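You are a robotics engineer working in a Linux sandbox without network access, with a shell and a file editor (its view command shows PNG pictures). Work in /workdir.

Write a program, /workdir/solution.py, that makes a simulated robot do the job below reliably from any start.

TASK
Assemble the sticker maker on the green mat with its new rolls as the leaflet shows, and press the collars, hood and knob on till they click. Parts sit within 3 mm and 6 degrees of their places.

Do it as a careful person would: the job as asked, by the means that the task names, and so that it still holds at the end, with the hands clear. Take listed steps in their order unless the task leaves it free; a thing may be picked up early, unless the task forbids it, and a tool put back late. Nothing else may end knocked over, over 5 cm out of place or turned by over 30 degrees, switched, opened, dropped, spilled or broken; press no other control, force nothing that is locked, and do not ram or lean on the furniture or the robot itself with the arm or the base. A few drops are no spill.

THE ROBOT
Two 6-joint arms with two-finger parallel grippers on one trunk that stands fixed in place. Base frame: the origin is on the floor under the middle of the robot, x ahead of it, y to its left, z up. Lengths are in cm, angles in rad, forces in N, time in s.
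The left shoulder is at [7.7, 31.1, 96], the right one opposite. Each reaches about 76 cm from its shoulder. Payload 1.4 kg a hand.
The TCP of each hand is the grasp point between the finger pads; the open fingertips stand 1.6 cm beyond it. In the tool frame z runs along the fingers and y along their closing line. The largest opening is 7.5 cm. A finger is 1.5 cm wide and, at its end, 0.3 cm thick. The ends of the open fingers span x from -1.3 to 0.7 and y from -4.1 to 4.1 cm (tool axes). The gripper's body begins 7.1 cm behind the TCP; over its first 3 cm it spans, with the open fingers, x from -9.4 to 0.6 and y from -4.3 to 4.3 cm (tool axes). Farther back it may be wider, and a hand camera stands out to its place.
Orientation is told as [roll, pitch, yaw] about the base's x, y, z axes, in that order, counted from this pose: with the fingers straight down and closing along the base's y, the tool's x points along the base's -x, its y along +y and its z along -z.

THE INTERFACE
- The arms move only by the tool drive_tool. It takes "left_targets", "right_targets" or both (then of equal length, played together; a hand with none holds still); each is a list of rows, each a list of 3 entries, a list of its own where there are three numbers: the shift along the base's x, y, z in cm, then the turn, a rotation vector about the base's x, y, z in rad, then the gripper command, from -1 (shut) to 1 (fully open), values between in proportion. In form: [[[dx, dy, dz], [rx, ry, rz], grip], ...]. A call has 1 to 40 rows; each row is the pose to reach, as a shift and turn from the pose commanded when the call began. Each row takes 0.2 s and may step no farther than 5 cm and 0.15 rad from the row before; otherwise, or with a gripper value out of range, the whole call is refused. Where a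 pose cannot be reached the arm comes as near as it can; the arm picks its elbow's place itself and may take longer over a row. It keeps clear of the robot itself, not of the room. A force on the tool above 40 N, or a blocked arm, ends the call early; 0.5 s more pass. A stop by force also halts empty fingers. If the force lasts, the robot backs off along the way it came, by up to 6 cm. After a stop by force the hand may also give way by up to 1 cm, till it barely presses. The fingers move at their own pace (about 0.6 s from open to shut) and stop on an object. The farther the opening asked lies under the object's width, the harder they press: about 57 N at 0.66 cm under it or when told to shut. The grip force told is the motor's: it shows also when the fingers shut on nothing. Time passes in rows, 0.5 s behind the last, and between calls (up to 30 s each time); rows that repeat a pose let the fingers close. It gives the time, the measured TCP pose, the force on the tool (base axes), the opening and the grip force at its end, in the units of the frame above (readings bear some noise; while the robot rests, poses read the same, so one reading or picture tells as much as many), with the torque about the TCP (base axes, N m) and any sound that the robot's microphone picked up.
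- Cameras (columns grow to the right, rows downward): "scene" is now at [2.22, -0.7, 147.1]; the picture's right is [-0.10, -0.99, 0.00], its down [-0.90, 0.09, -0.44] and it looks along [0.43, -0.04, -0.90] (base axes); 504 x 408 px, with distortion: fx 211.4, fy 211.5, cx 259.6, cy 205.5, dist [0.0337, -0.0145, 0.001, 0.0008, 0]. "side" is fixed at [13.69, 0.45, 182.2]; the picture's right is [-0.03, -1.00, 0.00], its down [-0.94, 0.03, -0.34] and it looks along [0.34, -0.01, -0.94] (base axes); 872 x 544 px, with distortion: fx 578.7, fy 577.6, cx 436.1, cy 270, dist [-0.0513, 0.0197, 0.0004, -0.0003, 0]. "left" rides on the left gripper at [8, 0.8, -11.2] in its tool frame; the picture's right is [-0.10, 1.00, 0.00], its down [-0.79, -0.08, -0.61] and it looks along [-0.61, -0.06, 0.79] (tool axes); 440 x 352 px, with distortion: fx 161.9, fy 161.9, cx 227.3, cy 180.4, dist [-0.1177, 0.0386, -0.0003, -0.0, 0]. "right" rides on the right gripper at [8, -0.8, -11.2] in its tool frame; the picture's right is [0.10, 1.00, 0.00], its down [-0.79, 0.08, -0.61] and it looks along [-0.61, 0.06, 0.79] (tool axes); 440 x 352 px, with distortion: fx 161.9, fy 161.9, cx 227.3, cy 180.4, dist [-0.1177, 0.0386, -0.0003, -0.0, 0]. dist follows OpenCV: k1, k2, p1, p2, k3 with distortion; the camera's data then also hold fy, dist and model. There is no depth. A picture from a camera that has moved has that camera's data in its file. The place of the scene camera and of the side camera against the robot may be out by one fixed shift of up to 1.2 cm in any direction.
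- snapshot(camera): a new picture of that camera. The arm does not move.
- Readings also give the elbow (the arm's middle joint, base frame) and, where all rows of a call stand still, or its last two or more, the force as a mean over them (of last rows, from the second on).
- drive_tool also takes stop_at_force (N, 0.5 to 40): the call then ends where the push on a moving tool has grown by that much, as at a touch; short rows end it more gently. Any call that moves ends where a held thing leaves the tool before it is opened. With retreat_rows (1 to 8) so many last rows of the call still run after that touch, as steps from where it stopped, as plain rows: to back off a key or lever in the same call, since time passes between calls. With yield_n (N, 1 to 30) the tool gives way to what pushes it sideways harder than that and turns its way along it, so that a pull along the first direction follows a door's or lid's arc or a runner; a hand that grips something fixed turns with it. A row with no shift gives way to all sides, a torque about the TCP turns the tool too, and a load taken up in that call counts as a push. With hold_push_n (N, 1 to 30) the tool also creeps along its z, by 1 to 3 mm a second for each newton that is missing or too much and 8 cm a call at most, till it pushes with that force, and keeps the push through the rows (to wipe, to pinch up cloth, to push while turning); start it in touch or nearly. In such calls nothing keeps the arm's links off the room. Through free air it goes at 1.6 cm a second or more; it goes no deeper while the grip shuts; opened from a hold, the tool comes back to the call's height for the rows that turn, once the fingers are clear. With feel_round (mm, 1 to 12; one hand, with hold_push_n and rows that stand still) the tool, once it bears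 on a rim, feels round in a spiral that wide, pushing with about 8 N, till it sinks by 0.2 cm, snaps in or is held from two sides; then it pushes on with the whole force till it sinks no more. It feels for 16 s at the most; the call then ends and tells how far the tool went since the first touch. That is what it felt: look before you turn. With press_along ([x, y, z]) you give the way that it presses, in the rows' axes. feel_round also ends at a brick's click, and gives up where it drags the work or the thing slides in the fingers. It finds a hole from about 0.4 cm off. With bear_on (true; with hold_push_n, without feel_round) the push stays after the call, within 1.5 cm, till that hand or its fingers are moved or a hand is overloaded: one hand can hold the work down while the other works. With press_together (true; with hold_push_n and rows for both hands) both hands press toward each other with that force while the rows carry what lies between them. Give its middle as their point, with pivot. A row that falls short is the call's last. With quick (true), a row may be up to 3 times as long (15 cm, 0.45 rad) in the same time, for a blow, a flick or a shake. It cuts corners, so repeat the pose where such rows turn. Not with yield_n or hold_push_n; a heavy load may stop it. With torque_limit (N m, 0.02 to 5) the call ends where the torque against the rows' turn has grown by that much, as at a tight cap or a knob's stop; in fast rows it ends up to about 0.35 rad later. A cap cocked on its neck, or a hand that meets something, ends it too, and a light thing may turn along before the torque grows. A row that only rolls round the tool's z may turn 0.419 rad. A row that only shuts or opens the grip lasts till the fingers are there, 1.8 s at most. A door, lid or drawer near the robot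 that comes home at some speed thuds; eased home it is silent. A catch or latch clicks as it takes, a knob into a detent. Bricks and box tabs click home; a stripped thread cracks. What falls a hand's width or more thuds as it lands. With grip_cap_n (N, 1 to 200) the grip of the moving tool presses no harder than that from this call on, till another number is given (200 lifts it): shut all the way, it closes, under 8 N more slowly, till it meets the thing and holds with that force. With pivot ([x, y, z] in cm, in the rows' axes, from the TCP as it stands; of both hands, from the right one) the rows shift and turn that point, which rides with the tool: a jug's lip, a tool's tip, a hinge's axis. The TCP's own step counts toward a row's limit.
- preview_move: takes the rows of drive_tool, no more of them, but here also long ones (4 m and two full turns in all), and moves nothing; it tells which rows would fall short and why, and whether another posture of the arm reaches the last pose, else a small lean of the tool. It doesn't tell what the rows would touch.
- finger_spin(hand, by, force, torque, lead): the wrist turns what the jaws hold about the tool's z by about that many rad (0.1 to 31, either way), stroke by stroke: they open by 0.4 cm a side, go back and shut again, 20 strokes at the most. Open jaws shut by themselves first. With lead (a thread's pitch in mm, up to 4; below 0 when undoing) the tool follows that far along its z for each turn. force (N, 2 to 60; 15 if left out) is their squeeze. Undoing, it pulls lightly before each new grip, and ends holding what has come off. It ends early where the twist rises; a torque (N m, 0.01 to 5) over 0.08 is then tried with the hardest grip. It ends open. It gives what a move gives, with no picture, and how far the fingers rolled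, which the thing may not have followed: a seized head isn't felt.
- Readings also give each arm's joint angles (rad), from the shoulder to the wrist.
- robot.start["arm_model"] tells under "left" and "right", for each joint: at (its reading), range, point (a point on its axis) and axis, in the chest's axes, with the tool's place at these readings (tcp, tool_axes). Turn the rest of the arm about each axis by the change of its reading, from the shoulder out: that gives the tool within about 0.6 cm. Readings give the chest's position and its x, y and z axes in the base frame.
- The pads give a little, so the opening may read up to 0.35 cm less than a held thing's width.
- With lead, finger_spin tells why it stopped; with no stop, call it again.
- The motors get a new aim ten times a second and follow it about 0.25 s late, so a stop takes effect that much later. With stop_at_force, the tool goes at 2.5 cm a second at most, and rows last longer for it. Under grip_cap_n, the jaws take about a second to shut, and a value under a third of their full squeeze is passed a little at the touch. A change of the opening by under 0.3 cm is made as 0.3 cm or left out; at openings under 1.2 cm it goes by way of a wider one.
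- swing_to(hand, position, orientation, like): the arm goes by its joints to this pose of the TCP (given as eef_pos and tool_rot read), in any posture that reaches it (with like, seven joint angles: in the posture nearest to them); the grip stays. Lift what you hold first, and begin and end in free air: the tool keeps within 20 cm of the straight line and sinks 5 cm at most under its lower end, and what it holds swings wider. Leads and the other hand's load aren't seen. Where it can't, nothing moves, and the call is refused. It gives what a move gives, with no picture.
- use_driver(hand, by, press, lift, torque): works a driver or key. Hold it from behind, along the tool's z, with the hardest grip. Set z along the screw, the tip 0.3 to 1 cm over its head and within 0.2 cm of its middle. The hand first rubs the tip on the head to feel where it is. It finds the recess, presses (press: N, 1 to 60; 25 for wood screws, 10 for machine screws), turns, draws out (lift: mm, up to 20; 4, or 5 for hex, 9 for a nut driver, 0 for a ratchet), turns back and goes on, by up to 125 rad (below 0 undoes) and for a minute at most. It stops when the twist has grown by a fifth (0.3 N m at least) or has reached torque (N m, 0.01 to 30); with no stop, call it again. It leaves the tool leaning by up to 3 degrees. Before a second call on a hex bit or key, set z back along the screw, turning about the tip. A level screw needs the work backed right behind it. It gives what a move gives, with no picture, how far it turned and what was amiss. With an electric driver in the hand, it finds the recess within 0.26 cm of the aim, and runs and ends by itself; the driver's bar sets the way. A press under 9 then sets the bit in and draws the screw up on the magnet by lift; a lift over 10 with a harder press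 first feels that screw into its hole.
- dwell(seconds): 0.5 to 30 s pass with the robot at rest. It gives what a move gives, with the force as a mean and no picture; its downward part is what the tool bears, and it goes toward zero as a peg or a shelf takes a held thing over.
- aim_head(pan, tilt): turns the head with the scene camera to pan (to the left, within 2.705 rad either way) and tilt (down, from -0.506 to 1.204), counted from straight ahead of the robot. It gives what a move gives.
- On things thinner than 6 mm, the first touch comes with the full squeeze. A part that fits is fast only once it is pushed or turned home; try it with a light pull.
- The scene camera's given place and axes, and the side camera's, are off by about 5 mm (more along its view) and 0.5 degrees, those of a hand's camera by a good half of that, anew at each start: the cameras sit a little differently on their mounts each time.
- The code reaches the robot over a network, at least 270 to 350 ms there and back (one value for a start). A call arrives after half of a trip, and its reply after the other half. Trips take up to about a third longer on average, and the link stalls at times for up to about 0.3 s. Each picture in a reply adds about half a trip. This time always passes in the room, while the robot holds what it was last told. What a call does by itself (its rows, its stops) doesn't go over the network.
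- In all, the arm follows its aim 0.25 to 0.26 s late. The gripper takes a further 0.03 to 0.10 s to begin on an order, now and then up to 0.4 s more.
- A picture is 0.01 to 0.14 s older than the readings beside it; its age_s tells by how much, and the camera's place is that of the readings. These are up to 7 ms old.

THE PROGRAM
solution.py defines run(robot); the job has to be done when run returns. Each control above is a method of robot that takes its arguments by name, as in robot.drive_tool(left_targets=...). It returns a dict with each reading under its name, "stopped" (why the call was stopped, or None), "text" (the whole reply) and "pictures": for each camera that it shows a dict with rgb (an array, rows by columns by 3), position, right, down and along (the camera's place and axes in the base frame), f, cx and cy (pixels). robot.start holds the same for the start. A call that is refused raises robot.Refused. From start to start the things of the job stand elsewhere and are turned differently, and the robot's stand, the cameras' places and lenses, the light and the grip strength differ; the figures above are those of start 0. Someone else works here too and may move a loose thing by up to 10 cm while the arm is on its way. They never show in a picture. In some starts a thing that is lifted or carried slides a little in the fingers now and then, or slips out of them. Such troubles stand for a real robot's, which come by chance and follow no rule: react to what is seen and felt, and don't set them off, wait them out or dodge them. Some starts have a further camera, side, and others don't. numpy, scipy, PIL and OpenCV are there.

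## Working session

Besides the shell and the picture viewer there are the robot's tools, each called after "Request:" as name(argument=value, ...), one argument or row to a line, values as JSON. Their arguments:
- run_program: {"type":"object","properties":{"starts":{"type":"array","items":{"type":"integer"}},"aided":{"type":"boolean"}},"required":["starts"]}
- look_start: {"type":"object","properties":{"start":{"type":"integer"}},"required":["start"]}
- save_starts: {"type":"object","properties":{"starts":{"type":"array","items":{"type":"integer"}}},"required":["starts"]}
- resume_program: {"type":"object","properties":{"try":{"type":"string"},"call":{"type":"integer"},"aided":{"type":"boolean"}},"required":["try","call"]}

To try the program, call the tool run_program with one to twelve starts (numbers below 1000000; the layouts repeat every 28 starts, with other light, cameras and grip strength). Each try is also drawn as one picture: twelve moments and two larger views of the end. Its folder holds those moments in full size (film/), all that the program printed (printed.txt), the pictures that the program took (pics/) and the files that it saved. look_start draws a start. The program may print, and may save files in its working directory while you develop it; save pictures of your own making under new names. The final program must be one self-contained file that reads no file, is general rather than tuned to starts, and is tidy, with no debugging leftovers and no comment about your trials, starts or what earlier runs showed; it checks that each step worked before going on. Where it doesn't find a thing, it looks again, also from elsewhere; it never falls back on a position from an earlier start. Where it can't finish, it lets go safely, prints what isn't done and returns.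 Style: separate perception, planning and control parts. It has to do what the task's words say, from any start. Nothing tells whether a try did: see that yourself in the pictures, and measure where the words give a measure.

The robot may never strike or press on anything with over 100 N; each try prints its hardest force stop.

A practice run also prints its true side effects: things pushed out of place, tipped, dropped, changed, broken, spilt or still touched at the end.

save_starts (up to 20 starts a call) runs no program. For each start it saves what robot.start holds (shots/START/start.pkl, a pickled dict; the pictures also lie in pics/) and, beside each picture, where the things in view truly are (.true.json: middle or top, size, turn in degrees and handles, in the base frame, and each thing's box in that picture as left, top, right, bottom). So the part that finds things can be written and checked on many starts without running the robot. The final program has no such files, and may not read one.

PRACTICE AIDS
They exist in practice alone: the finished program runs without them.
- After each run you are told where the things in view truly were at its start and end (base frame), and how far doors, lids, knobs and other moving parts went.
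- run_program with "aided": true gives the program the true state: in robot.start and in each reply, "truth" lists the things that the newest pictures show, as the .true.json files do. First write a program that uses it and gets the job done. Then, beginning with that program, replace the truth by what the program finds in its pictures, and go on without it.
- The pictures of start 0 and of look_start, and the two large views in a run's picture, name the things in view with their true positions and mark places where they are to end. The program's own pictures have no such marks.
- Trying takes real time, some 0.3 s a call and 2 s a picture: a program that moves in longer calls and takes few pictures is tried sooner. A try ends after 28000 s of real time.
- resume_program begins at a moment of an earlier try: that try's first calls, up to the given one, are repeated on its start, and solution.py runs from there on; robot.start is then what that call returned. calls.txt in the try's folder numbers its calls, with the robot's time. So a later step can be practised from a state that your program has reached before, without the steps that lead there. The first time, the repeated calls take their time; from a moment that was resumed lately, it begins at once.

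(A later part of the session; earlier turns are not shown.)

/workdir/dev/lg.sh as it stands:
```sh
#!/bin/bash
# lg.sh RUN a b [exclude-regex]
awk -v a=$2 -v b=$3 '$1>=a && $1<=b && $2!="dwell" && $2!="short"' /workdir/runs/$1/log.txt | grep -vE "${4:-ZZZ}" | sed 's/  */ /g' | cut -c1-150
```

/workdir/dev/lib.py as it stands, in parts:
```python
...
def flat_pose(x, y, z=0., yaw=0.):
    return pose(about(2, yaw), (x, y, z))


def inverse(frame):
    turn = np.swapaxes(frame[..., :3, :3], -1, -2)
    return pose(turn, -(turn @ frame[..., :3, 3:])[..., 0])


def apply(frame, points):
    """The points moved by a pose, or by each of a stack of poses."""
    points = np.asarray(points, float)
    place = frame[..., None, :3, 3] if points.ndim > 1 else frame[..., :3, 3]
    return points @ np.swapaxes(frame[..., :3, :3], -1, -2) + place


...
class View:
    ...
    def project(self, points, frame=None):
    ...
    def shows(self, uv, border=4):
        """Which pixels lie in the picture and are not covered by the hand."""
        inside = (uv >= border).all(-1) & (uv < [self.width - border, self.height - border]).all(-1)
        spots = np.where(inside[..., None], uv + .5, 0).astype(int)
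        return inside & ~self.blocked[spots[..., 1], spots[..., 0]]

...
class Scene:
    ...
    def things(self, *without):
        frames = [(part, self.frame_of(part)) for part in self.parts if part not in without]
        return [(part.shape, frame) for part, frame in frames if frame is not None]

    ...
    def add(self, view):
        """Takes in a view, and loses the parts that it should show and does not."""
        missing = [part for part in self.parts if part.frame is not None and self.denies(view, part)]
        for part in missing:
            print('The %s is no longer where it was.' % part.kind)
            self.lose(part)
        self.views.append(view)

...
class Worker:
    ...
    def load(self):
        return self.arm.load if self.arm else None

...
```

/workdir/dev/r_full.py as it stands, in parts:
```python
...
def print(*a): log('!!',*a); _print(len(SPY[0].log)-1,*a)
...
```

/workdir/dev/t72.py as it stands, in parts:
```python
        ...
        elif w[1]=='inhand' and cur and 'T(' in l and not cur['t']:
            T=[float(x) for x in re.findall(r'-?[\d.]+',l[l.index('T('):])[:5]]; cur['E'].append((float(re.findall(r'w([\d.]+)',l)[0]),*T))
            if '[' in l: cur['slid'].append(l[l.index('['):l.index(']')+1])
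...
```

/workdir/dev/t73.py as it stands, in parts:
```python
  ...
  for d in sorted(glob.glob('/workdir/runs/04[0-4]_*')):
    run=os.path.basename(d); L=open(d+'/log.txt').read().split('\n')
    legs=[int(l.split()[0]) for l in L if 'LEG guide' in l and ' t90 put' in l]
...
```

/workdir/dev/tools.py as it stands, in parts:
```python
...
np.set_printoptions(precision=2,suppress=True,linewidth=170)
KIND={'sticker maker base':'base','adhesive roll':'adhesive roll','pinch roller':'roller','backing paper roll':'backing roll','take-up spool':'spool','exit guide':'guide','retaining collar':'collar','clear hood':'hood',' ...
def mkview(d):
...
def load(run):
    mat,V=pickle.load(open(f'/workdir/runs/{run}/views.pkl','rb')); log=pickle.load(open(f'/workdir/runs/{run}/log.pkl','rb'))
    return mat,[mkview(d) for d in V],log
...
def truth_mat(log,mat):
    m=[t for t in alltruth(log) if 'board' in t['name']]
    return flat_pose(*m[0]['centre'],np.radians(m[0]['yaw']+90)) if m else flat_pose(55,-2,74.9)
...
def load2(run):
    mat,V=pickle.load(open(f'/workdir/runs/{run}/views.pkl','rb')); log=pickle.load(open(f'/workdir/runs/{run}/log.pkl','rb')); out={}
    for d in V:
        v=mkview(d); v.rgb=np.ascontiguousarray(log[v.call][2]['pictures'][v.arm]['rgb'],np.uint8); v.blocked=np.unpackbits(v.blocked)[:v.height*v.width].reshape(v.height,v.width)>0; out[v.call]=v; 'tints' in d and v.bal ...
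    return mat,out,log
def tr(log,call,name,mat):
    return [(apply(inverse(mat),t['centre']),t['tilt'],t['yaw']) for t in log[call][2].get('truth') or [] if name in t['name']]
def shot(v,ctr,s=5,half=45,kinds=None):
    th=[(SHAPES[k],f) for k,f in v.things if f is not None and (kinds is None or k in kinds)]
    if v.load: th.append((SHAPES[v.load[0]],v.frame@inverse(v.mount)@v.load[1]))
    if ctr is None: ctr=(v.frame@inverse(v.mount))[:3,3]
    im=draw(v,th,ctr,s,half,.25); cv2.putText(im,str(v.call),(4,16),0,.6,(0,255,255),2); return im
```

```bash
cd /workdir/dev; ./lg.sh 052_start53 120 400 | head -70; grep -n "guide\|HOLDER\|Step\|STEPS" ../src/30_shapes.py ../src/50_planning.py | cut -c1-220
```

```text
 120 inhand w1.86 T(-0.4 -0.3 0.1 t0/0) 
 120 refit base [0.0 0.0 0.0 | -0.0 -0.0 -0.0] 0.61 n635 
 120 touch [0.6 -0.0 30.8 | -0.3 0.1 -0.2]
 123 lowered [0.6 0.3 2.9 | 0.1 -0.2 -0.0]
 124 press 0 -0.42 [-0.9, -0.7, 2.2]
 125 pressed [0.0 -0.2 -0.4 | -0.1 0.1 0.1]
 128 seated roller [0.7 0.0 -1.2 | -0.1 0.3 0.0] 0.80 n56 T(-0.4 -0.6 1.2 t0/0) [0.8, 0.51, 0.49, 0.44, 0.39, 0.39]
 128 LEG roller left c6.3 w2.0 take y-5 p35 [-1.87 29.22] t0 put y9 p35 [0.82 1.36] t0 
 131 refit roller [0.1 -0.1 0.0 | -0.0 -0.0 -0.0] 0.68 n72 T(1.5 -0.3 0.0 t0/0) 
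 133 refit roller [-0.2 -0.0 0.0 | -0.0 0.0 -0.0] 0.74 n71 T(1.7 -0.3 0.0 t0/0) 
 136 refit roller [0.2 0.1 -0.0 | -0.0 -0.0 -0.0] 0.75 n55 T(1.5 -0.4 0.0 t0/0) 
 137 grasp [-0.4 0.3 0.2 | 0.1 -0.3 -0.1]
 139 held [0.5 0.0 -0.1 | -0.1 -0.1 -0.1] [0.0 -0.3 0.0 | 0.0 -0.0 -0.0] 1.89
 141 inhand w1.89 T(1.2 0.5 0.4 t1/1) 
 143 inhand w1.89 T(0.2 -0.3 0.3 t1/1) 
 143 refit base [0.1 0.1 -0.0 | 0.0 0.0 0.1] 0.75 n615 
 146 inhand w1.89 T(-0.3 -0.0 -0.0 t0/0) 
 146 refit base [-0.1 -0.2 0.0 | 0.0 0.0 -0.0] 0.72 n674 
 152 inhand w1.89 T(-0.6 -0.3 0.9 t0/0) OFFGRID
 152 refit base [-0.1 0.7 -0.0 | 0.0 0.0 0.1] 0.62 n632 OFFGRID
 152 touch [1.3 -1.8 34.1 | -0.1 -0.3 -0.1]
 152 peck 0
 156 inhand w1.89 T(-1.4 -2.6 0.4 t0/0) OFFGRID
 156 refit base [0.8 1.8 -0.0 | 0.0 0.0 0.1] 0.64 n637 OFFGRID
 156 touch [-0.6 -3.3 35.6 | -0.3 -0.4 -0.3]
 156 peck 0
 158 inhand w1.89 T(-0.4 0.6 -0.2 t0/0) 
 158 refit base [-1.1 -2.4 0.0 | -0.0 0.0 -0.2] 0.64 n630 
 158 touch [-0.4 0.1 33.2 | 0.2 -0.1 0.0]
 159 press 0 -0.42 [-0.2, 0.1, 1.1]
 161 inhand w1.89 T(-0.1 0.5 -0.4 t0/0) 
 161 refit base [-0.0 0.1 0.0 | -0.0 -0.0 0.1] 0.64 n630 
 161 touch [-0.2 -0.2 29.4 | -0.1 0.3 -0.2]
 164 lowered [-0.3 0.1 0.3 | -0.0 -0.1 0.2]
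 164 pressed [-0.3 0.1 0.3 | -0.0 -0.1 0.2]
 169 seated roller [-0.1 -0.3 0.2 | 0.2 -0.2 0.0] 0.79 n33 T(0.0 0.8 -0.2 t0/0) OFFGRID [0.79, 0.4, 0.38, 0.38, 0.36, 0.44]
 169 LEG guide left c5.8 w3.4 take y1 p30 [-10.49 -5.99] t0 put y9 p30 [0.62 5.8 ] t0 
 171 refit guide [0.1 0.1 -0.0 | -0.0 -0.0 -0.4] 0.73 n112 T(-0.1 0.0 0.0 t0/0) 
 173 refit guide [-0.0 -0.1 -0.0 | -0.0 -0.0 0.3] 0.70 n111 T(-0.1 0.1 0.0 t0/0) 
 176 refit guide [0.3 -0.0 -0.0 | 0.0 -0.0 0.2] 0.66 n108 T(-0.4 0.1 0.0 t0/0) 
 176 grasp [-0.2 0.8 -0.8 | 0.1 0.0 0.4]
 178 held [0.8 0.0 0.2 | -0.1 0.0 -0.2] [0.0 -1.3 0.0 | 0.1 0.0 -0.0] 3.29
 180 inhand w3.29 T(0.1 1.1 0.1 t1/0) 
 181 !! TEST DROP guide [-5. -0. 12.]
 182 !! Note: test.
 182 !! Note: the guide slipped out of the fingers.
 190 LEG guide left c5.8 w3.4 take y-3 p30 [-10.61 -6.65] t0 put y9 p30 [0.62 5.8 ] t0 
 192 refit guide [1.3 6.5 -0.0 | 0.0 -0.0 2.8] 0.51 n112 T(-0.1 -7.8 4.0 t59/0) 
 194 refit guide [-0.0 0.0 -0.0 | 0.0 -0.0 0.4] 0.49 n111 T(-0.1 -7.9 4.0 t59/0) 
 197 refit guide [0.0 -0.0 -0.0 | 0.0 -0.0 -0.4] 0.43 n108 T(-0.2 0.2 2.0 t71/0) 
 197 grasp [-0.2 -0.2 -2.1 | 0.1 0.1 -0.6]
 198 !! Note: the fingers did not shut on the guide.
 207 LEG guide right c6.2 w3.4 take y7 p35 [-10.46 -5.44] t0 put y9 p35 [0.62 5.8 ] t0 
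 209 refit guide [-0.1 -5.7 0.0 | -0.0 -0.0 -7.2] 0.46 n128 T(0.7 1.2 2.0 t72/0) 
 211 refit guide [-0.2 -0.1 0.0 | 0.0 -0.0 0.3] 0.46 n121 T(1.0 1.4 2.0 t72/0) 
 217 refit guide [0.4 0.0 0.0 | 0.0 -0.0 0.3] 0.38 n119 T(0.6 -0.6 2.0 t71/0) 
 218 grasp [-0.2 -0.5 0.9 | 0.3 0.0 0.1]
 219 !! Note: the fingers did not shut on the guide.
 227 LEG guide left c7.2 w0.4 take y-83 p35 [-10.21 -5.75] t0 put y-81 p35 [0.62 5.8 ] t0 
 230 refit guide [-2.8 -2.8 -0.0 | -0.0 -0.0 -6.2] 0.55 n124 T(1.9 1.5 2.0 t72/0) 
 232 refit guide [-0.3 0.1 -0.0 | -0.0 -0.0 -0.8] 0.52 n110 T(2.1 1.4 2.0 t72/0) 
 235 refit guide [0.1 -0.1 -0.0 | 0.0 -0.0 -0.1] 0.53 n101 T(2.0 1.4 2.0 t72/0) 
 236 grasp [0.3 0.7 1.3 | 0.0 -0.1 -0.1]
 238 held [1.6 0.0 -1.8 | -0.3 0.4 -0.4] [0.0 -0.1 0.0 | -0.3 0.0 0.2] 0.31
 240 inhand w0.31 T(0.6 0.9 2.2 t74/1) 
 241 !! TEST DROP guide [-4. -0. 12.]
 242 !! Note: test.
 242 !! Note: the guide slipped out of the fingers.
 257 !! Cannot go on: there is no way to take the guide to its place
 258 !! LEFT ['guide', 'spool', 'adhesive roll', 'backing roll', 'collar', 'collar', 'hood', 'knob']
../src/30_shapes.py:23:HOLDER = Box(0, 0, 2.3, .8, 0, .97)
../src/30_shapes.py:38:    'guide': [Box(0, 0, 1.7, .19, 0, 4.)],
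../src/50_planning.py:9:Step = namedtuple('Step', 'kind seat entry clear clicks')
../src/50_planning.py:10:STEPS = ([Step('roller', flat_pose(p.x, p.y, PLATE_TOP), 3.35, 3.8, False) for p in ROLLER_PINS]
../src/50_planning.py:11:         + [Step('guide', flat_pose(SLOT.x, SLOT.y, PLATE_TOP), 1.08, 1.08, False),
../src/50_planning.py:12:            Step('spool', flat_pose(SPOOL_PIN.x, SPOOL_PIN.y, PLATE_TOP), 2.55, 2.65, False)]
../src/50_planning.py:13:         + [Step(kind, flat_pose(s.x, s.y, PLATE_TOP), 3.85, 3.85, False)
../src/50_planning.py:15:         + [Step('collar', flat_pose(s.x, s.y, s.high), .85, .85, True) for s in SPINDLES]
../src/50_planning.py:16:         + [Step('hood', flat_pose(0, 0, PLATE_TOP), .7, 1.3, True),
../src/50_planning.py:17:            Step('knob', flat_pose(SPOOL_PIN.x, SPOOL_PIN.y, PLATE_TOP + SPOOL_STUB.low), 1., 1., True)])
../src/50_planning.py:19:CLICKING = {step.kind for step in STEPS if step.clicks}
../src/50_planning.py:28:    'guide': [Handle((0, 0, 2.9), [90, 270], 3.4, .6, .3, 0), Handle((0, 0, 3.1), [0, 180], .38, .9, .3, 1.5)],
../src/50_planning.py:80:    """Holds for the guide as it lies flat: a corner of each fingertip takes an edge, just above the ground."""
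../src/50_planning.py:81:    plate, holds = SHAPES['guide'][0], []
../src/50_planning.py:113:    return holds + (flat_holds() if kind == 'guide' else end_holds(kind) if 'roll' in kind else [])
../src/50_planning.py:244:    The thin guide falls over easily, so it is rather laid flat.
../src/50_planning.py:249:    if part.kind == 'guide':
../src/50_planning.py:316:    pins = np.array([step.seat[:3, 3] for step in STEPS])
```

```bash
cd /workdir/dev; ./lg.sh 052_start1027 220 330 "refit base" | head -80;  ./lg.sh 052_start1027 725 785 "refit base" | head -50
```

```text
 220 LEG guide right c27.9 w3.4 take y-3 p46 [-5.01 -6.07] t90 put y150 p-44 [-12. 10.] t0 relay
 222 refit guide [-0.0 -0.1 -0.0 | -0.0 -0.0 -0.0] 0.84 n306 T(0.1 -0.3 0.1 t90/90) 
 224 refit guide [0.0 -0.0 0.0 | -0.0 0.0 -0.2] 0.82 n298 T(0.1 -0.3 0.1 t90/90) 
 228 refit guide [-0.0 0.0 0.0 | -0.0 -0.0 0.2] 0.83 n234 T(0.2 -0.3 0.1 t90/90) 
 228 grasp [1.0 0.7 0.2 | 0.2 -0.1 0.2]
 231 held [1.3 -0.0 -1.7 | 0.1 0.4 -0.1] [-0.0 1.5 0.0 | 0.1 0.0 0.1] 3.27
 233 inhand w3.27 T(0.4 -0.3 0.0 t91/89) 
 236 inhand w3.27 T(-1.2 0.0 -0.9 t179/1) 
 240 inhand w3.27 T(-0.6 -0.4 -0.6 t179/1) 
 246 refit guide [-2.0 -1.5 -0.0 | -0.0 -0.0 -0.3] 0.86 n47 T(-1.4 -1.2 0.0 t180/0) 
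 246 LEG guide left c7.1 w3.4 take y-30 p45 [-12.16 9.92] t0 put y-56 p45 [9.14 5.44] t0 
 250 refit guide [0.9 -0.7 0.0 | -0.0 -0.0 1.8] 0.72 n88 T(-2.3 -0.4 -0.0 t180/0) 
 252 refit guide [0.2 -0.2 -0.0 | 0.0 -0.0 0.3] 0.67 n89 T(-2.4 -0.3 0.0 t180/0) 
 255 refit guide [0.3 -0.2 -0.0 | -0.0 0.0 4.0] 0.77 n87 T(-2.8 -0.1 0.0 t180/0) 
 258 refit guide [-0.3 0.1 -0.0 | -0.0 -0.0 1.4] 0.74 n88 T(-2.5 -0.2 0.0 t180/0) 
 259 grasp [-0.4 0.8 0.2 | -0.1 0.2 0.5]
 261 held [0.5 0.0 -0.1 | -0.0 0.1 -0.0] [0.0 0.6 0.0 | -0.0 -0.0 0.0] 3.29
 263 inhand w3.29 T(-3.0 0.6 0.2 t179/0) 
 265 inhand w3.29 T(-2.2 2.8 -0.3 t179/1) 
 268 inhand w3.29 T(-1.9 2.1 0.2 t180/0) 
 272 inhand w3.29 T(-2.2 2.6 0.1 t179/1) 
 272 touch [2.2 -0.8 10.7 | -0.2 -0.4 0.1]
 272 peck 0
 274 inhand w3.29 T(-2.0 2.2 0.2 t179/0) 
 274 touch [1.1 -1.2 10.6 | -0.3 -0.1 -0.1]
 275 press 0 -0.14 [0.7, -0.4, 3.9]
 276 press 0 -0.17 [1.5, -0.7, 2.5]
 277 press 0 -0.28 [-3.0, 1.6, 4.9]
 279 inhand w3.29 T(-1.6 2.8 0.2 t179/1) 
 279 touch [1.5 -1.2 10.5 | -0.7 -0.3 -0.2]
 279 peck 1
 281 inhand w3.29 T(-1.5 2.2 0.1 t180/0) 
 281 touch [-0.4 -0.7 10.7 | 0.4 0.0 0.3]
 282 press 0 -0.14 [0.8, -0.6, 2.6]
 283 press 0 -0.19 [0.8, 0.2, 4.7]
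 284 press 0 -0.24 [0.6, -0.1, 5.5]
 286 inhand w3.29 T(-1.9 2.5 0.0 t180/1) 
 286 touch [1.0 -1.7 10.6 | -0.3 -0.3 -0.1]
 286 peck 2
 288 inhand w3.29 T(-1.8 2.8 0.1 t179/1) 
 288 touch [-1.3 -0.5 10.7 | 0.6 0.3 0.2]
 288 peck 2
 290 inhand w3.29 T(-2.1 2.1 0.0 t180/0) 
 290 touch [2.2 -1.2 10.7 | -0.0 -0.4 -0.2]
 291 press 0 -0.16 [-2.3, 0.9, 2.2]
 292 press 0 -0.18 [-1.3, 0.6, 3.0]
 293 press 0 -0.23 [-1.7, 0.0, 3.9]
 295 inhand w3.29 T(-1.7 2.2 0.0 t180/1) 
 295 touch [2.7 -1.6 10.7 | -0.5 -0.3 -0.4]
 295 peck 3
 297 inhand w3.29 T(-2.2 2.8 0.1 t179/0) 
 297 touch [-0.8 1.3 10.6 | 0.4 0.2 0.4]
 302 inhand w3.29 T(-1.6 2.1 -0.0 t180/0) 
 306 inhand w3.29 T(-1.8 2.7 -0.1 t180/0) 
 306 touch [0.8 -0.8 10.8 | -0.2 -0.0 0.0]
 306 peck 3
 308 inhand w3.29 T(-1.5 2.0 -0.0 t180/0) 
 308 touch [-0.5 -0.1 10.7 | -0.2 0.2 0.2]
 309 press 0 -0.14 [1.9, 0.0, 3.2]
 310 press 0 -0.2 [-0.4, 0.1, 4.9]
 311 press 0 -0.24 [-0.9, 0.3, 3.5]
 313 inhand w3.29 T(-1.9 2.7 0.0 t180/1) 
 313 touch [1.9 -1.0 10.6 | -0.5 -0.4 -0.1]
 313 peck 4
 315 inhand w3.29 T(-2.2 1.9 0.1 t179/0) 
 315 touch [-1.9 -0.6 10.7 | 0.4 0.3 0.1]
 316 press 0 -0.09 [0.3, -0.4, 2.7]
 317 press 0 -0.18 [-0.4, -0.7, 2.8]
 318 press 0 -0.28 [-4.0, 2.2, 4.3]
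 320 inhand w3.29 T(-1.6 2.6 0.1 t180/0) 
 320 touch [-0.5 -1.7 10.7 | -0.1 0.1 -0.2]
 320 peck 5
 322 inhand w3.29 T(-1.5 2.5 0.0 t179/1) 
 322 touch [-1.6 1.6 10.7 | 0.4 0.5 0.5]
 322 peck 5
 324 inhand w3.29 T(-2.1 2.5 -0.0 t180/0) 
 324 touch [1.1 -0.5 10.7 | 0.1 -0.1 -0.0]
 325 press 0 -0.12 [-0.1, -0.6, 2.0]
 326 press 0 -0.19 [-1.3, 0.7, 3.6]
 327 press 0 -0.24 [-2.0, -0.2, 4.6]
 725 refit guide [-2.0 -1.0 -0.0 | -0.0 -0.0 -0.4] 0.85 n47 T(-0.4 -0.6 0.0 t180/0) 
 725 LEG guide right c7.8 w0.4 take y60 p45 [-12.16 9.96] t0 put y35 p45 [9.12 5.5 ] t0 
 727 refit guide [0.1 -0.0 -0.0 | 0.0 0.0 1.7] 0.82 n82 T(-0.5 -0.5 0.0 t180/0) 
 729 refit guide [-0.1 -0.2 -0.0 | 0.0 0.0 0.5] 0.63 n72 T(-0.4 -0.3 0.0 t180/0) 
 734 refit guide [0.3 0.2 0.0 | -0.0 -0.0 -1.6] 0.79 n63 T(-0.7 -0.5 0.0 t180/0) 
 736 grasp [-0.5 0.2 1.1 | -0.0 -0.3 0.0]
 738 held [-2.6 0.0 0.3 | -1.9 -0.1 -1.9] [0.0 -0.4 0.0 | -0.2 -0.0 0.2] 0.3
 740 inhand w0.30 T(-1.2 -0.7 0.2 t180/0) 
 742 inhand w0.30 T(-1.3 1.0 0.3 t179/0) 
 746 inhand w0.30 T(-0.9 0.9 0.6 t180/0) 
 750 inhand w0.30 T(-1.3 0.4 0.3 t180/0) 
 750 touch [1.1 -0.7 10.3 | 0.0 -0.3 -0.1]
 751 press 0 -0.08 [-2.3, -1.7, 1.7]
 752 press 0 -0.11 [0.1, -0.4, 2.5]
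 753 press 0 -0.21 [-3.4, -1.4, 5.1]
 755 inhand w0.30 T(-1.1 0.9 0.2 t179/1) 
 755 touch [4.1 0.6 10.6 | 0.4 -1.2 -0.2]
 755 peck 1
 757 inhand w0.30 T(-1.5 0.8 0.3 t180/0) 
 757 touch [-1.8 0.4 10.5 | -0.2 0.3 -0.0]
 758 press 0 -0.15 [-4.3, -2.5, 2.7]
 759 press 0 -0.13 [1.1, 0.1, 5.1]
 760 press 0 -0.18 [0.0, 0.3, 5.4]
 762 inhand w0.30 T(-1.1 0.3 0.3 t180/0) 
 762 touch [-0.3 1.3 10.6 | -0.1 -0.0 0.1]
 762 peck 2
 764 inhand w0.30 T(-1.1 1.2 0.4 t180/1) 
 764 touch [-1.2 -0.9 10.4 | -0.3 0.4 -0.1]
 764 peck 2
 766 inhand w0.30 T(-1.0 0.9 0.4 t179/1) 
 766 touch [-1.5 -0.7 10.5 | -0.3 0.5 0.0]
 766 peck 2
 768 inhand w0.30 T(-1.4 0.5 0.2 t180/0) 
 768 touch [2.1 -1.1 10.6 | -0.1 -0.1 -0.0]
 769 press 0 -0.07 [-0.5, 1.0, 1.5]
 770 press 0 -0.14 [-0.8, -0.3, 4.4]
 771 press 0 -0.17 [-0.7, -1.1, 4.6]
 773 !! The guide has slid in the fingers.
 773 inhand [1.43 0. 1.4 ] w0.30 T(-1.3 0.7 20.0 t179/1) 
 773 touch [4.1 -0.1 -9.2 | 0.5 -0.6 0.2]
 777 inhand w0.30 T(-0.2 0.5 19.8 t180/1) 
 781 inhand w0.30 T(-1.1 1.0 19.8 t179/0) 
 781 touch [-0.1 -0.4 6.9 | 0.0 -0.5 -0.1]
 782 lowered [-0.3 -0.7 -1.7 | -0.2 0.0 -0.2]
 782 pressed [-0.3 -0.7 -1.7 | -0.2 0.0 -0.2]
 785 seated guide [0.2 -0.3 0.1 | 0.1 0.1 -0.4] 0.78 n42 T(0.5 1.8 4.8 t157/0) [0.78, 0.64, 0.65, 0.6, 0.53, 0.46]
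 785 LEG spool left c5.4 w4.2 take y-8 p30 [ 2.94 25.33] t0 put y-26 p30 [6.22 9.52] t0 
```

```bash
cd /workdir/dev; cat > ta.py <<'E'
from t73 import *
mat,V,log=load2('052_start53'); Mt=truth_mat(log,mat)
print([c for c in V if c>240],tr(log,256,'guide',Mt),V[256].things[2] if 256 in V else '')
ks=[c for c in V if c>240][-3:]
ims=[shot(V[c],[-8,-6,1],4,45,['guide','base']) for c in ks]
mat,V,log=load2('052_start1027'); Mt=truth_mat(log,mat)
ks=[c for c in V if 275<c<330][::3][:3]
ims+=[shot(V[c],[9.1,5.4,2.5],5,36,['guide','base']) for c in ks]
cv2.imwrite('/workdir/tmp/a.png',np.vstack([np.hstack(ims[:3]),np.hstack(ims[3:])]))
E
python ta.py | sed 's/array//g'
```

```text
[246, 248, 250, 253, 255, 257] [(([-7.79, -6.44,  0.7 ]), 91, 179.0)] 
```

View /workdir/tmp/a.png

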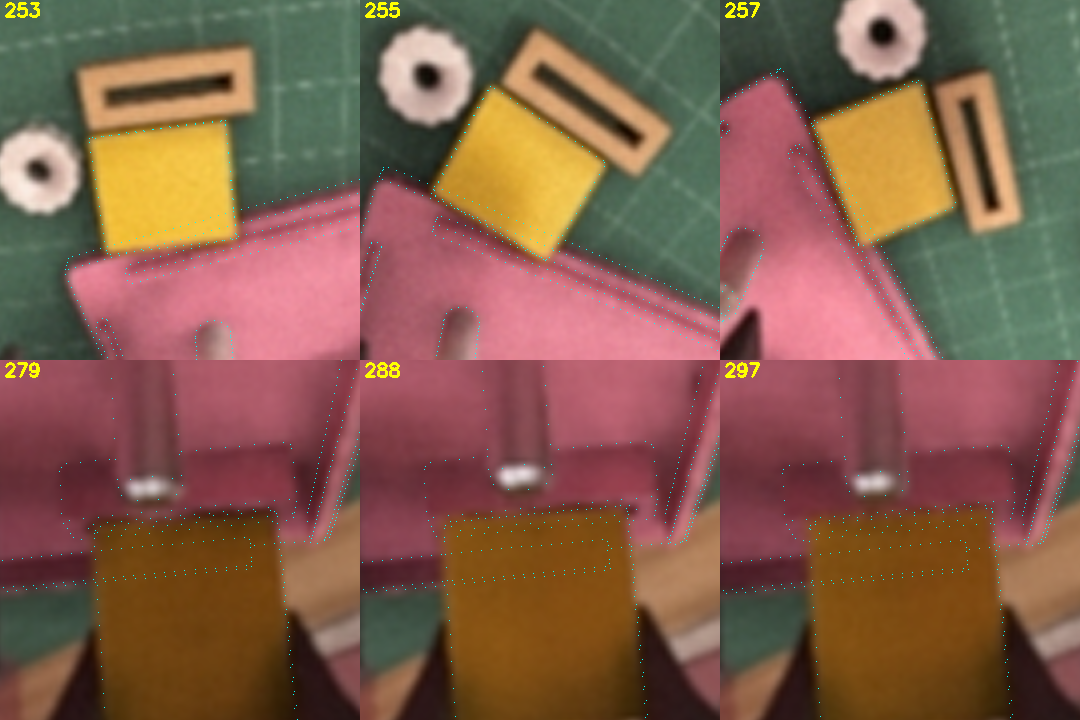

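```bash
cd /workdir/dev; sed -n 1,52p ../src/30_shapes.py; cat > ta.py <<'E'
from t73 import *
import re
rows=[]
for d in sorted(glob.glob('/workdir/runs/04[0-9]_*')+glob.glob('/workdir/runs/05*')):
    if not os.path.exists(d+'/log.pkl'): continue
    L=open(d+'/log.txt').read().split('\n'); log=pickle.load(open(d+'/log.pkl','rb')); kind=None; prev=None
    for l in L:
        w=l.split()
        if len(w)<3: continue
        if w[1]=='LEG': kind=w[2]; desc=' '.join(w[3:]); wd=re.search(r' w([\d.]+)',l).group(1); pp=re.findall(r' p(-?\d+)',l)[1]
        if w[1]=='touch':
            c=int(w[0]); T=log[c][2].get('truth') or []
            b=[t for t in T if 'base' in t['name']]; g=[t for t in T if kind in t['name'].replace('backing paper','backing')]
            if not b or not g: continue
            B=flat_pose(*b[0]['centre'],np.radians(b[0]['yaw'])); g=max(g,key=lambda t:t['centre'][2])
            bel=[float(x) for x in re.findall(r'-?[\d.]+',l.split('touch')[1])]
            rows.append((os.path.basename(d),c,kind,float(wd),int(pp),apply(inverse(B),g['centre']),(g['yaw']-b[0]['yaw']+90)%180-90,bel,prev))
        prev=w[1] if w[1] in('press','peck','touch') else prev
pickle.dump(rows,open('touches.pkl','wb'))
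G=[r for r in rows if r[2]=='guide']
for r in G[:12]: print(r)
E
python ta.py | sed 's/array//g'
```

```text
# =============================================================================================
# Perception: the shapes of the parts, and fitting them to edges in the pictures
# =============================================================================================

# Upright solids in a part's own frame, whose origin is the middle of its underside.
# A cylinder or box of no height is only a line on a face, such as the rim of a hole.
Cylinder = namedtuple('Cylinder', 'x y radius low high')
Box = namedtuple('Box', 'x y half_x half_y low high')

PLATE_TOP = 1.
ROLLER_PINS = [Cylinder(1.2, y, .29, PLATE_TOP, 4.23) for y in (1.05, -1.05)]
SPINDLES = [Cylinder(-5.02, y, .6, PLATE_TOP, 4.85) for y in (3.3, -3.3)]
SPINDLE_STUBS = [Cylinder(s.x, s.y, .38, s.high, 5.7) for s in SPINDLES]
SPOOL_PIN = Cylinder(5.5, 3.4, .39, PLATE_TOP, 3.43)
SLOT_BLOCK = Box(5.6, -1.6, 2.1, .56, PLATE_TOP, 2.08)
SLOT = Box(5.6, -1.6, 1.73, .23, 2.08, 2.08)
RAILS = ([Box(0, y, 7., .16, PLATE_TOP, 1.7) for y in (6.45, -6.45)]
         + [Box(x, 0, .16, 5., PLATE_TOP, 1.7) for x in (8.45, -8.45)])
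HOOD_SHELL = Box(0, 0, 9., 7., 0, 5.3)
HOOD_BAR = Box(0, 0, 1.93, .63, 5.3, 7.2)
HOOD_RING = [Cylinder(SPOOL_PIN.x, SPOOL_PIN.y, radius, 5.33, 5.33) for radius in (.81, 1.13)]
HOLDER = Box(0, 0, 2.3, .8, 0, .97)
TRUNK = Box(0, 0, TRUNK_FRONT, 40., 60., TRUNK_TOP)
SPOOL_FLANGE = Cylinder(0, 0, 2.1, 4.1, 5.)
SPOOL_NECK = Cylinder(0, 0, .69, 5., 5.5)
SPOOL_STUB = Cylinder(0, 0, .39, 5.5, 6.5)


def bored(radius, height, bore):
    return [Cylinder(0, 0, radius, 0, height)] + [Cylinder(0, 0, bore, z, z) for z in (0, height)]


SHAPES = {
    'base': [Box(0, 0, 9., 7., 0, PLATE_TOP), SPOOL_PIN, SLOT_BLOCK, SLOT, *ROLLER_PINS, *SPINDLES,
             *SPINDLE_STUBS, *RAILS],
    'roller': bored(1., 3.8, .3),
    'guide': [Box(0, 0, 1.7, .19, 0, 4.)],
    'spool': [Cylinder(0, 0, 2.1, 0, .3), Cylinder(0, 0, 1.19, .3, 4.1), SPOOL_FLANGE, SPOOL_NECK,
              SPOOL_STUB, Cylinder(0, 0, .41, 0, 0)],
    'adhesive roll': bored(2.5, 3.8, .62),
    'backing roll': bored(2.5, 3.8, .62),
    'collar': bored(1.18, .95, .36),
    'hood': [HOOD_SHELL, HOOD_BAR, *HOOD_RING],
    'knob': bored(1.66, 1.8, .38)[:2],
}


def volume_points(shape, step, inset=0.):
    """Points all through a shape and on its faces, which lie by the inset within the true ones."""
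    clouds = []
    for solid in shape:Traceback (most recent call last):
  File "/workdir/dev/ta.py", line 12, in <module>
    c=int(w[0]); T=log[c][2].get('truth') or []
                   ~~~^^^
IndexError: list index out of range
```

```bash
cd /workdir/dev; sed -i "s/c=int(w\[0\]); T=log/c=min(int(w[0]),len(log)-1); T=log/" ta.py; python ta.py | sed 's/array//g'
```

```text
('042_start13', 168, 'guide', 3.4, 5, ([ 5.35, -1.73,  1.2 ]), 0.0, [2.1, -1.0, 9.0, -0.1, 0.0, 0.1], 'press')
('042_start13', 170, 'guide', 3.4, 5, ([ 5.35, -1.73,  1.2 ]), 1.0, [2.6, -0.6, 9.0, 0.2, -0.7, 0.4], 'peck')
('042_start13', 172, 'guide', 3.4, 5, ([ 5.7 , -1.66,  1.2 ]), 0.0, [-0.1, 2.2, 8.7, 0.4, -0.2, -0.1], 'peck')
('042_start13', 174, 'guide', 3.4, 5, ([ 5.56, -1.49,  1.1 ]), 0.0, [-0.5, 0.5, 7.7, 0.3, 0.1, 0.2], 'peck')
('042_start16', 147, 'guide', 3.4, 0, ([ 5.6, -1.6,  0.8]), 0.0, [0.3, -0.4, 7.6, -0.1, -0.2, -0.1], 'touch')
('042_start25', 182, 'guide', 3.4, 30, ([ 5.63, -1.6 ,  0.8 ]), 0.0, [-0.3, 0.1, 7.2, -0.0, 0.2, 0.0], 'press')
('042_start3', 180, 'guide', 3.4, 5, ([ 5.87, -1.63,  1.2 ]), 0.0, [-2.7, 1.3, 10.7, 0.1, 0.3, -0.0], 'touch')
('042_start3', 182, 'guide', 3.4, 5, ([ 5.53, -1.51,  1.  ]), 0.0, [0.6, 0.0, 8.7, 0.2, -0.4, 0.0], 'peck')
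('042_start3', 185, 'guide', 3.4, 5, ([ 5.63, -1.48,  0.1 ]), 0.0, [-0.5, -0.2, -0.2, 0.1, -0.0, -0.1], 'press')
('042_start4', 222, 'guide', 3.4, 10, ([ 5.6, -1.5,  0.7]), 0.0, [0.1, 0.4, 6.5, 0.1, -0.2, 0.0], 'press')
('042_start9', 172, 'guide', 3.4, 25, ([ 5.65, -1.3 ,  1.5 ]), -1.0, [3.5, -0.9, 13.7, -0.5, -0.7, -0.1], 'touch')
('042_start9', 174, 'guide', 3.4, 25, ([ 5.56, -1.61,  1.  ]), -1.0, [0.5, 0.1, 8.8, 0.2, 0.2, 0.1], 'peck')
```

```bash
cd /workdir/dev; cat > ta.py <<'E'
from t73 import *
rows=pickle.load(open('touches.pkl','rb'))
G=[r for r in rows if r[2]=='guide']
top=[r for r in G if 1.15<r[5][2]<1.25 and r[8]=='press']
ins=[r for r in G if r[5][2]<.95]
o=lambda r:((r[5][:2]-[5.6,-1.6])*10).round(1)
print('stuck after press',len(top)); print(' '.join('%s:%s,%d'%(r[0].split('start')[1],o(r),r[6]) for r in top))
a=np.array([o(r) for r in ins]); print('inside',len(ins),a.mean(0),a.std(0),a.min(0),a.max(0))
# first touches: true error of belief, by hold
from collections import defaultdict
seen=set(); out=defaultdict(list)
for r in G:
    if r[0] in seen: continue
    seen.add(r[0]); n=sum(q[0]==r[0] for q in G)
    out[(r[3],r[4])].append(n)
for k in sorted(out): print(k,out[k])
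E
python ta.py | sed 's/array//g; s/\[ */[/g; s/ *\]/]/g; s/  */ /g'
```

```text
stuck after press 44
13:[-2.5 -1.3],0 22:[0.3 2.],0 33:[0.3 1.9],0 1027:[0.5 0.8],-7 1027:[0.5 0.8],-7 1027:[-0.9 0.6],-7 1027:[0.8 -0.6],-7 1027:[0.5 0.8],-6 1027:[-1.7 1.2],-7 1027:[0.5 0.8],-7 1027:[-1.7 1.2],-6 1027:[-0. 0.],-7 1027:[0.5 0.8],-6 1027:[-3.1 0.9],-6 1027:[1.3 0.3],-6 1027:[-0.5 2.8],-6 1027:[1. -1.9],-6 1027:[-0.3 1.4],-6 1027:[-0.3 1.4],-6 1027:[0.8 -0.6],-6 1027:[0.5 0.8],-6 1027:[-1.9 2.6],-6 1027:[-0.3 1.4],-6 1027:[-0. 0.],-6 1027:[0.5 0.8],-6 1027:[1.1 1.7],-6 1027:[-0. 0.],-6 1027:[1.3 0.3],-6 1027:[-1.1 2.],-5 1027:[0.8 -0.6],-6 1027:[-0. 0.],-6 1027:[-1.7 1.2],-6 1027:[-0. 0.],-6 1027:[-0.3 1.4],-5 1027:[0.5 0.8],-5 1027:[-1.1 2.],-5 1027:[3.2 -2.3],-5 1027:[-0.9 0.6],-5 1027:[-0.9 0.6],-6 1027:[1.7 2.5],-5 1027:[2.4 -1.7],-3 1027:[-0.3 1.4],-3 1027:[2.4 -1.7],-3 1095:[-1.9 1.7],0
inside 41 [-0.17 0.36] [0.57 0.49] [-1.5 -0.7] [1. 1.2]
(0.4, 25) [2, 1]
(0.4, 35) [2, 1]
(3.4, 0) [1, 2, 1, 2, 2, 1, 1, 1]
(3.4, 5) [4, 3, 4, 2, 1, 1, 2, 1, 1, 5]
(3.4, 10) [1, 3, 1, 1, 1, 1, 1, 2]
(3.4, 15) [1, 5, 2, 1, 1]
(3.4, 20) [2]
(3.4, 25) [3, 4, 3, 1, 5]
(3.4, 30) [1, 1]
(3.4, 45) [117]
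(3.4, 60) [2, 1]
```

```bash
cd /workdir/dev; cat > ta.py <<'E'
from t73 import *
mat,V,log=load2('052_start1027'); Mt=truth_mat(log,mat)
ims=[shot(V[c],[9.1,5.4,3],5,36,['guide','base']) for c in (768,773,781,785)]
ks=[c for c in V if 785<c<1000 and V[c].shows(V[c].project(np.array([9.1,5.4,3.])))]
print(ks)
ims+=[shot(V[c],[9.1,5.4,3],5,36,['guide']) for c in (ks[1],ks[8])]
cv2.imwrite('/workdir/tmp/a.png',np.vstack([np.hstack(ims[:3]),np.hstack(ims[3:])]))
for c in (785,800,850,990): print(tr(log,c,'guide',Mt))
E
python ta.py | sed 's/array//g'
```

```text
[788, 790, 794, 796, 798, 800, 802, 806, 811, 813, 815, 826, 829, 833, 838, 840, 842, 844, 849, 857, 859, 861, 864, 866, 868, 870, 872, 876, 881, 883, 885, 890, 892, 898, 900, 902, 905, 907, 909, 911, 913, 917, 925, 927, 931, 933, 935, 937, 941, 945, 947, 949, 952, 974, 978, 982, 986, 997, 999]
[(([9.2, 5.6, 3.5]), 157, -146.0)]
[(([9.2, 5.6, 3.5]), 157, -146.0)]
[(([9.2, 5.6, 3.5]), 157, -146.0)]
[(([9.1, 5.5, 3.5]), 157, -145.0)]
```

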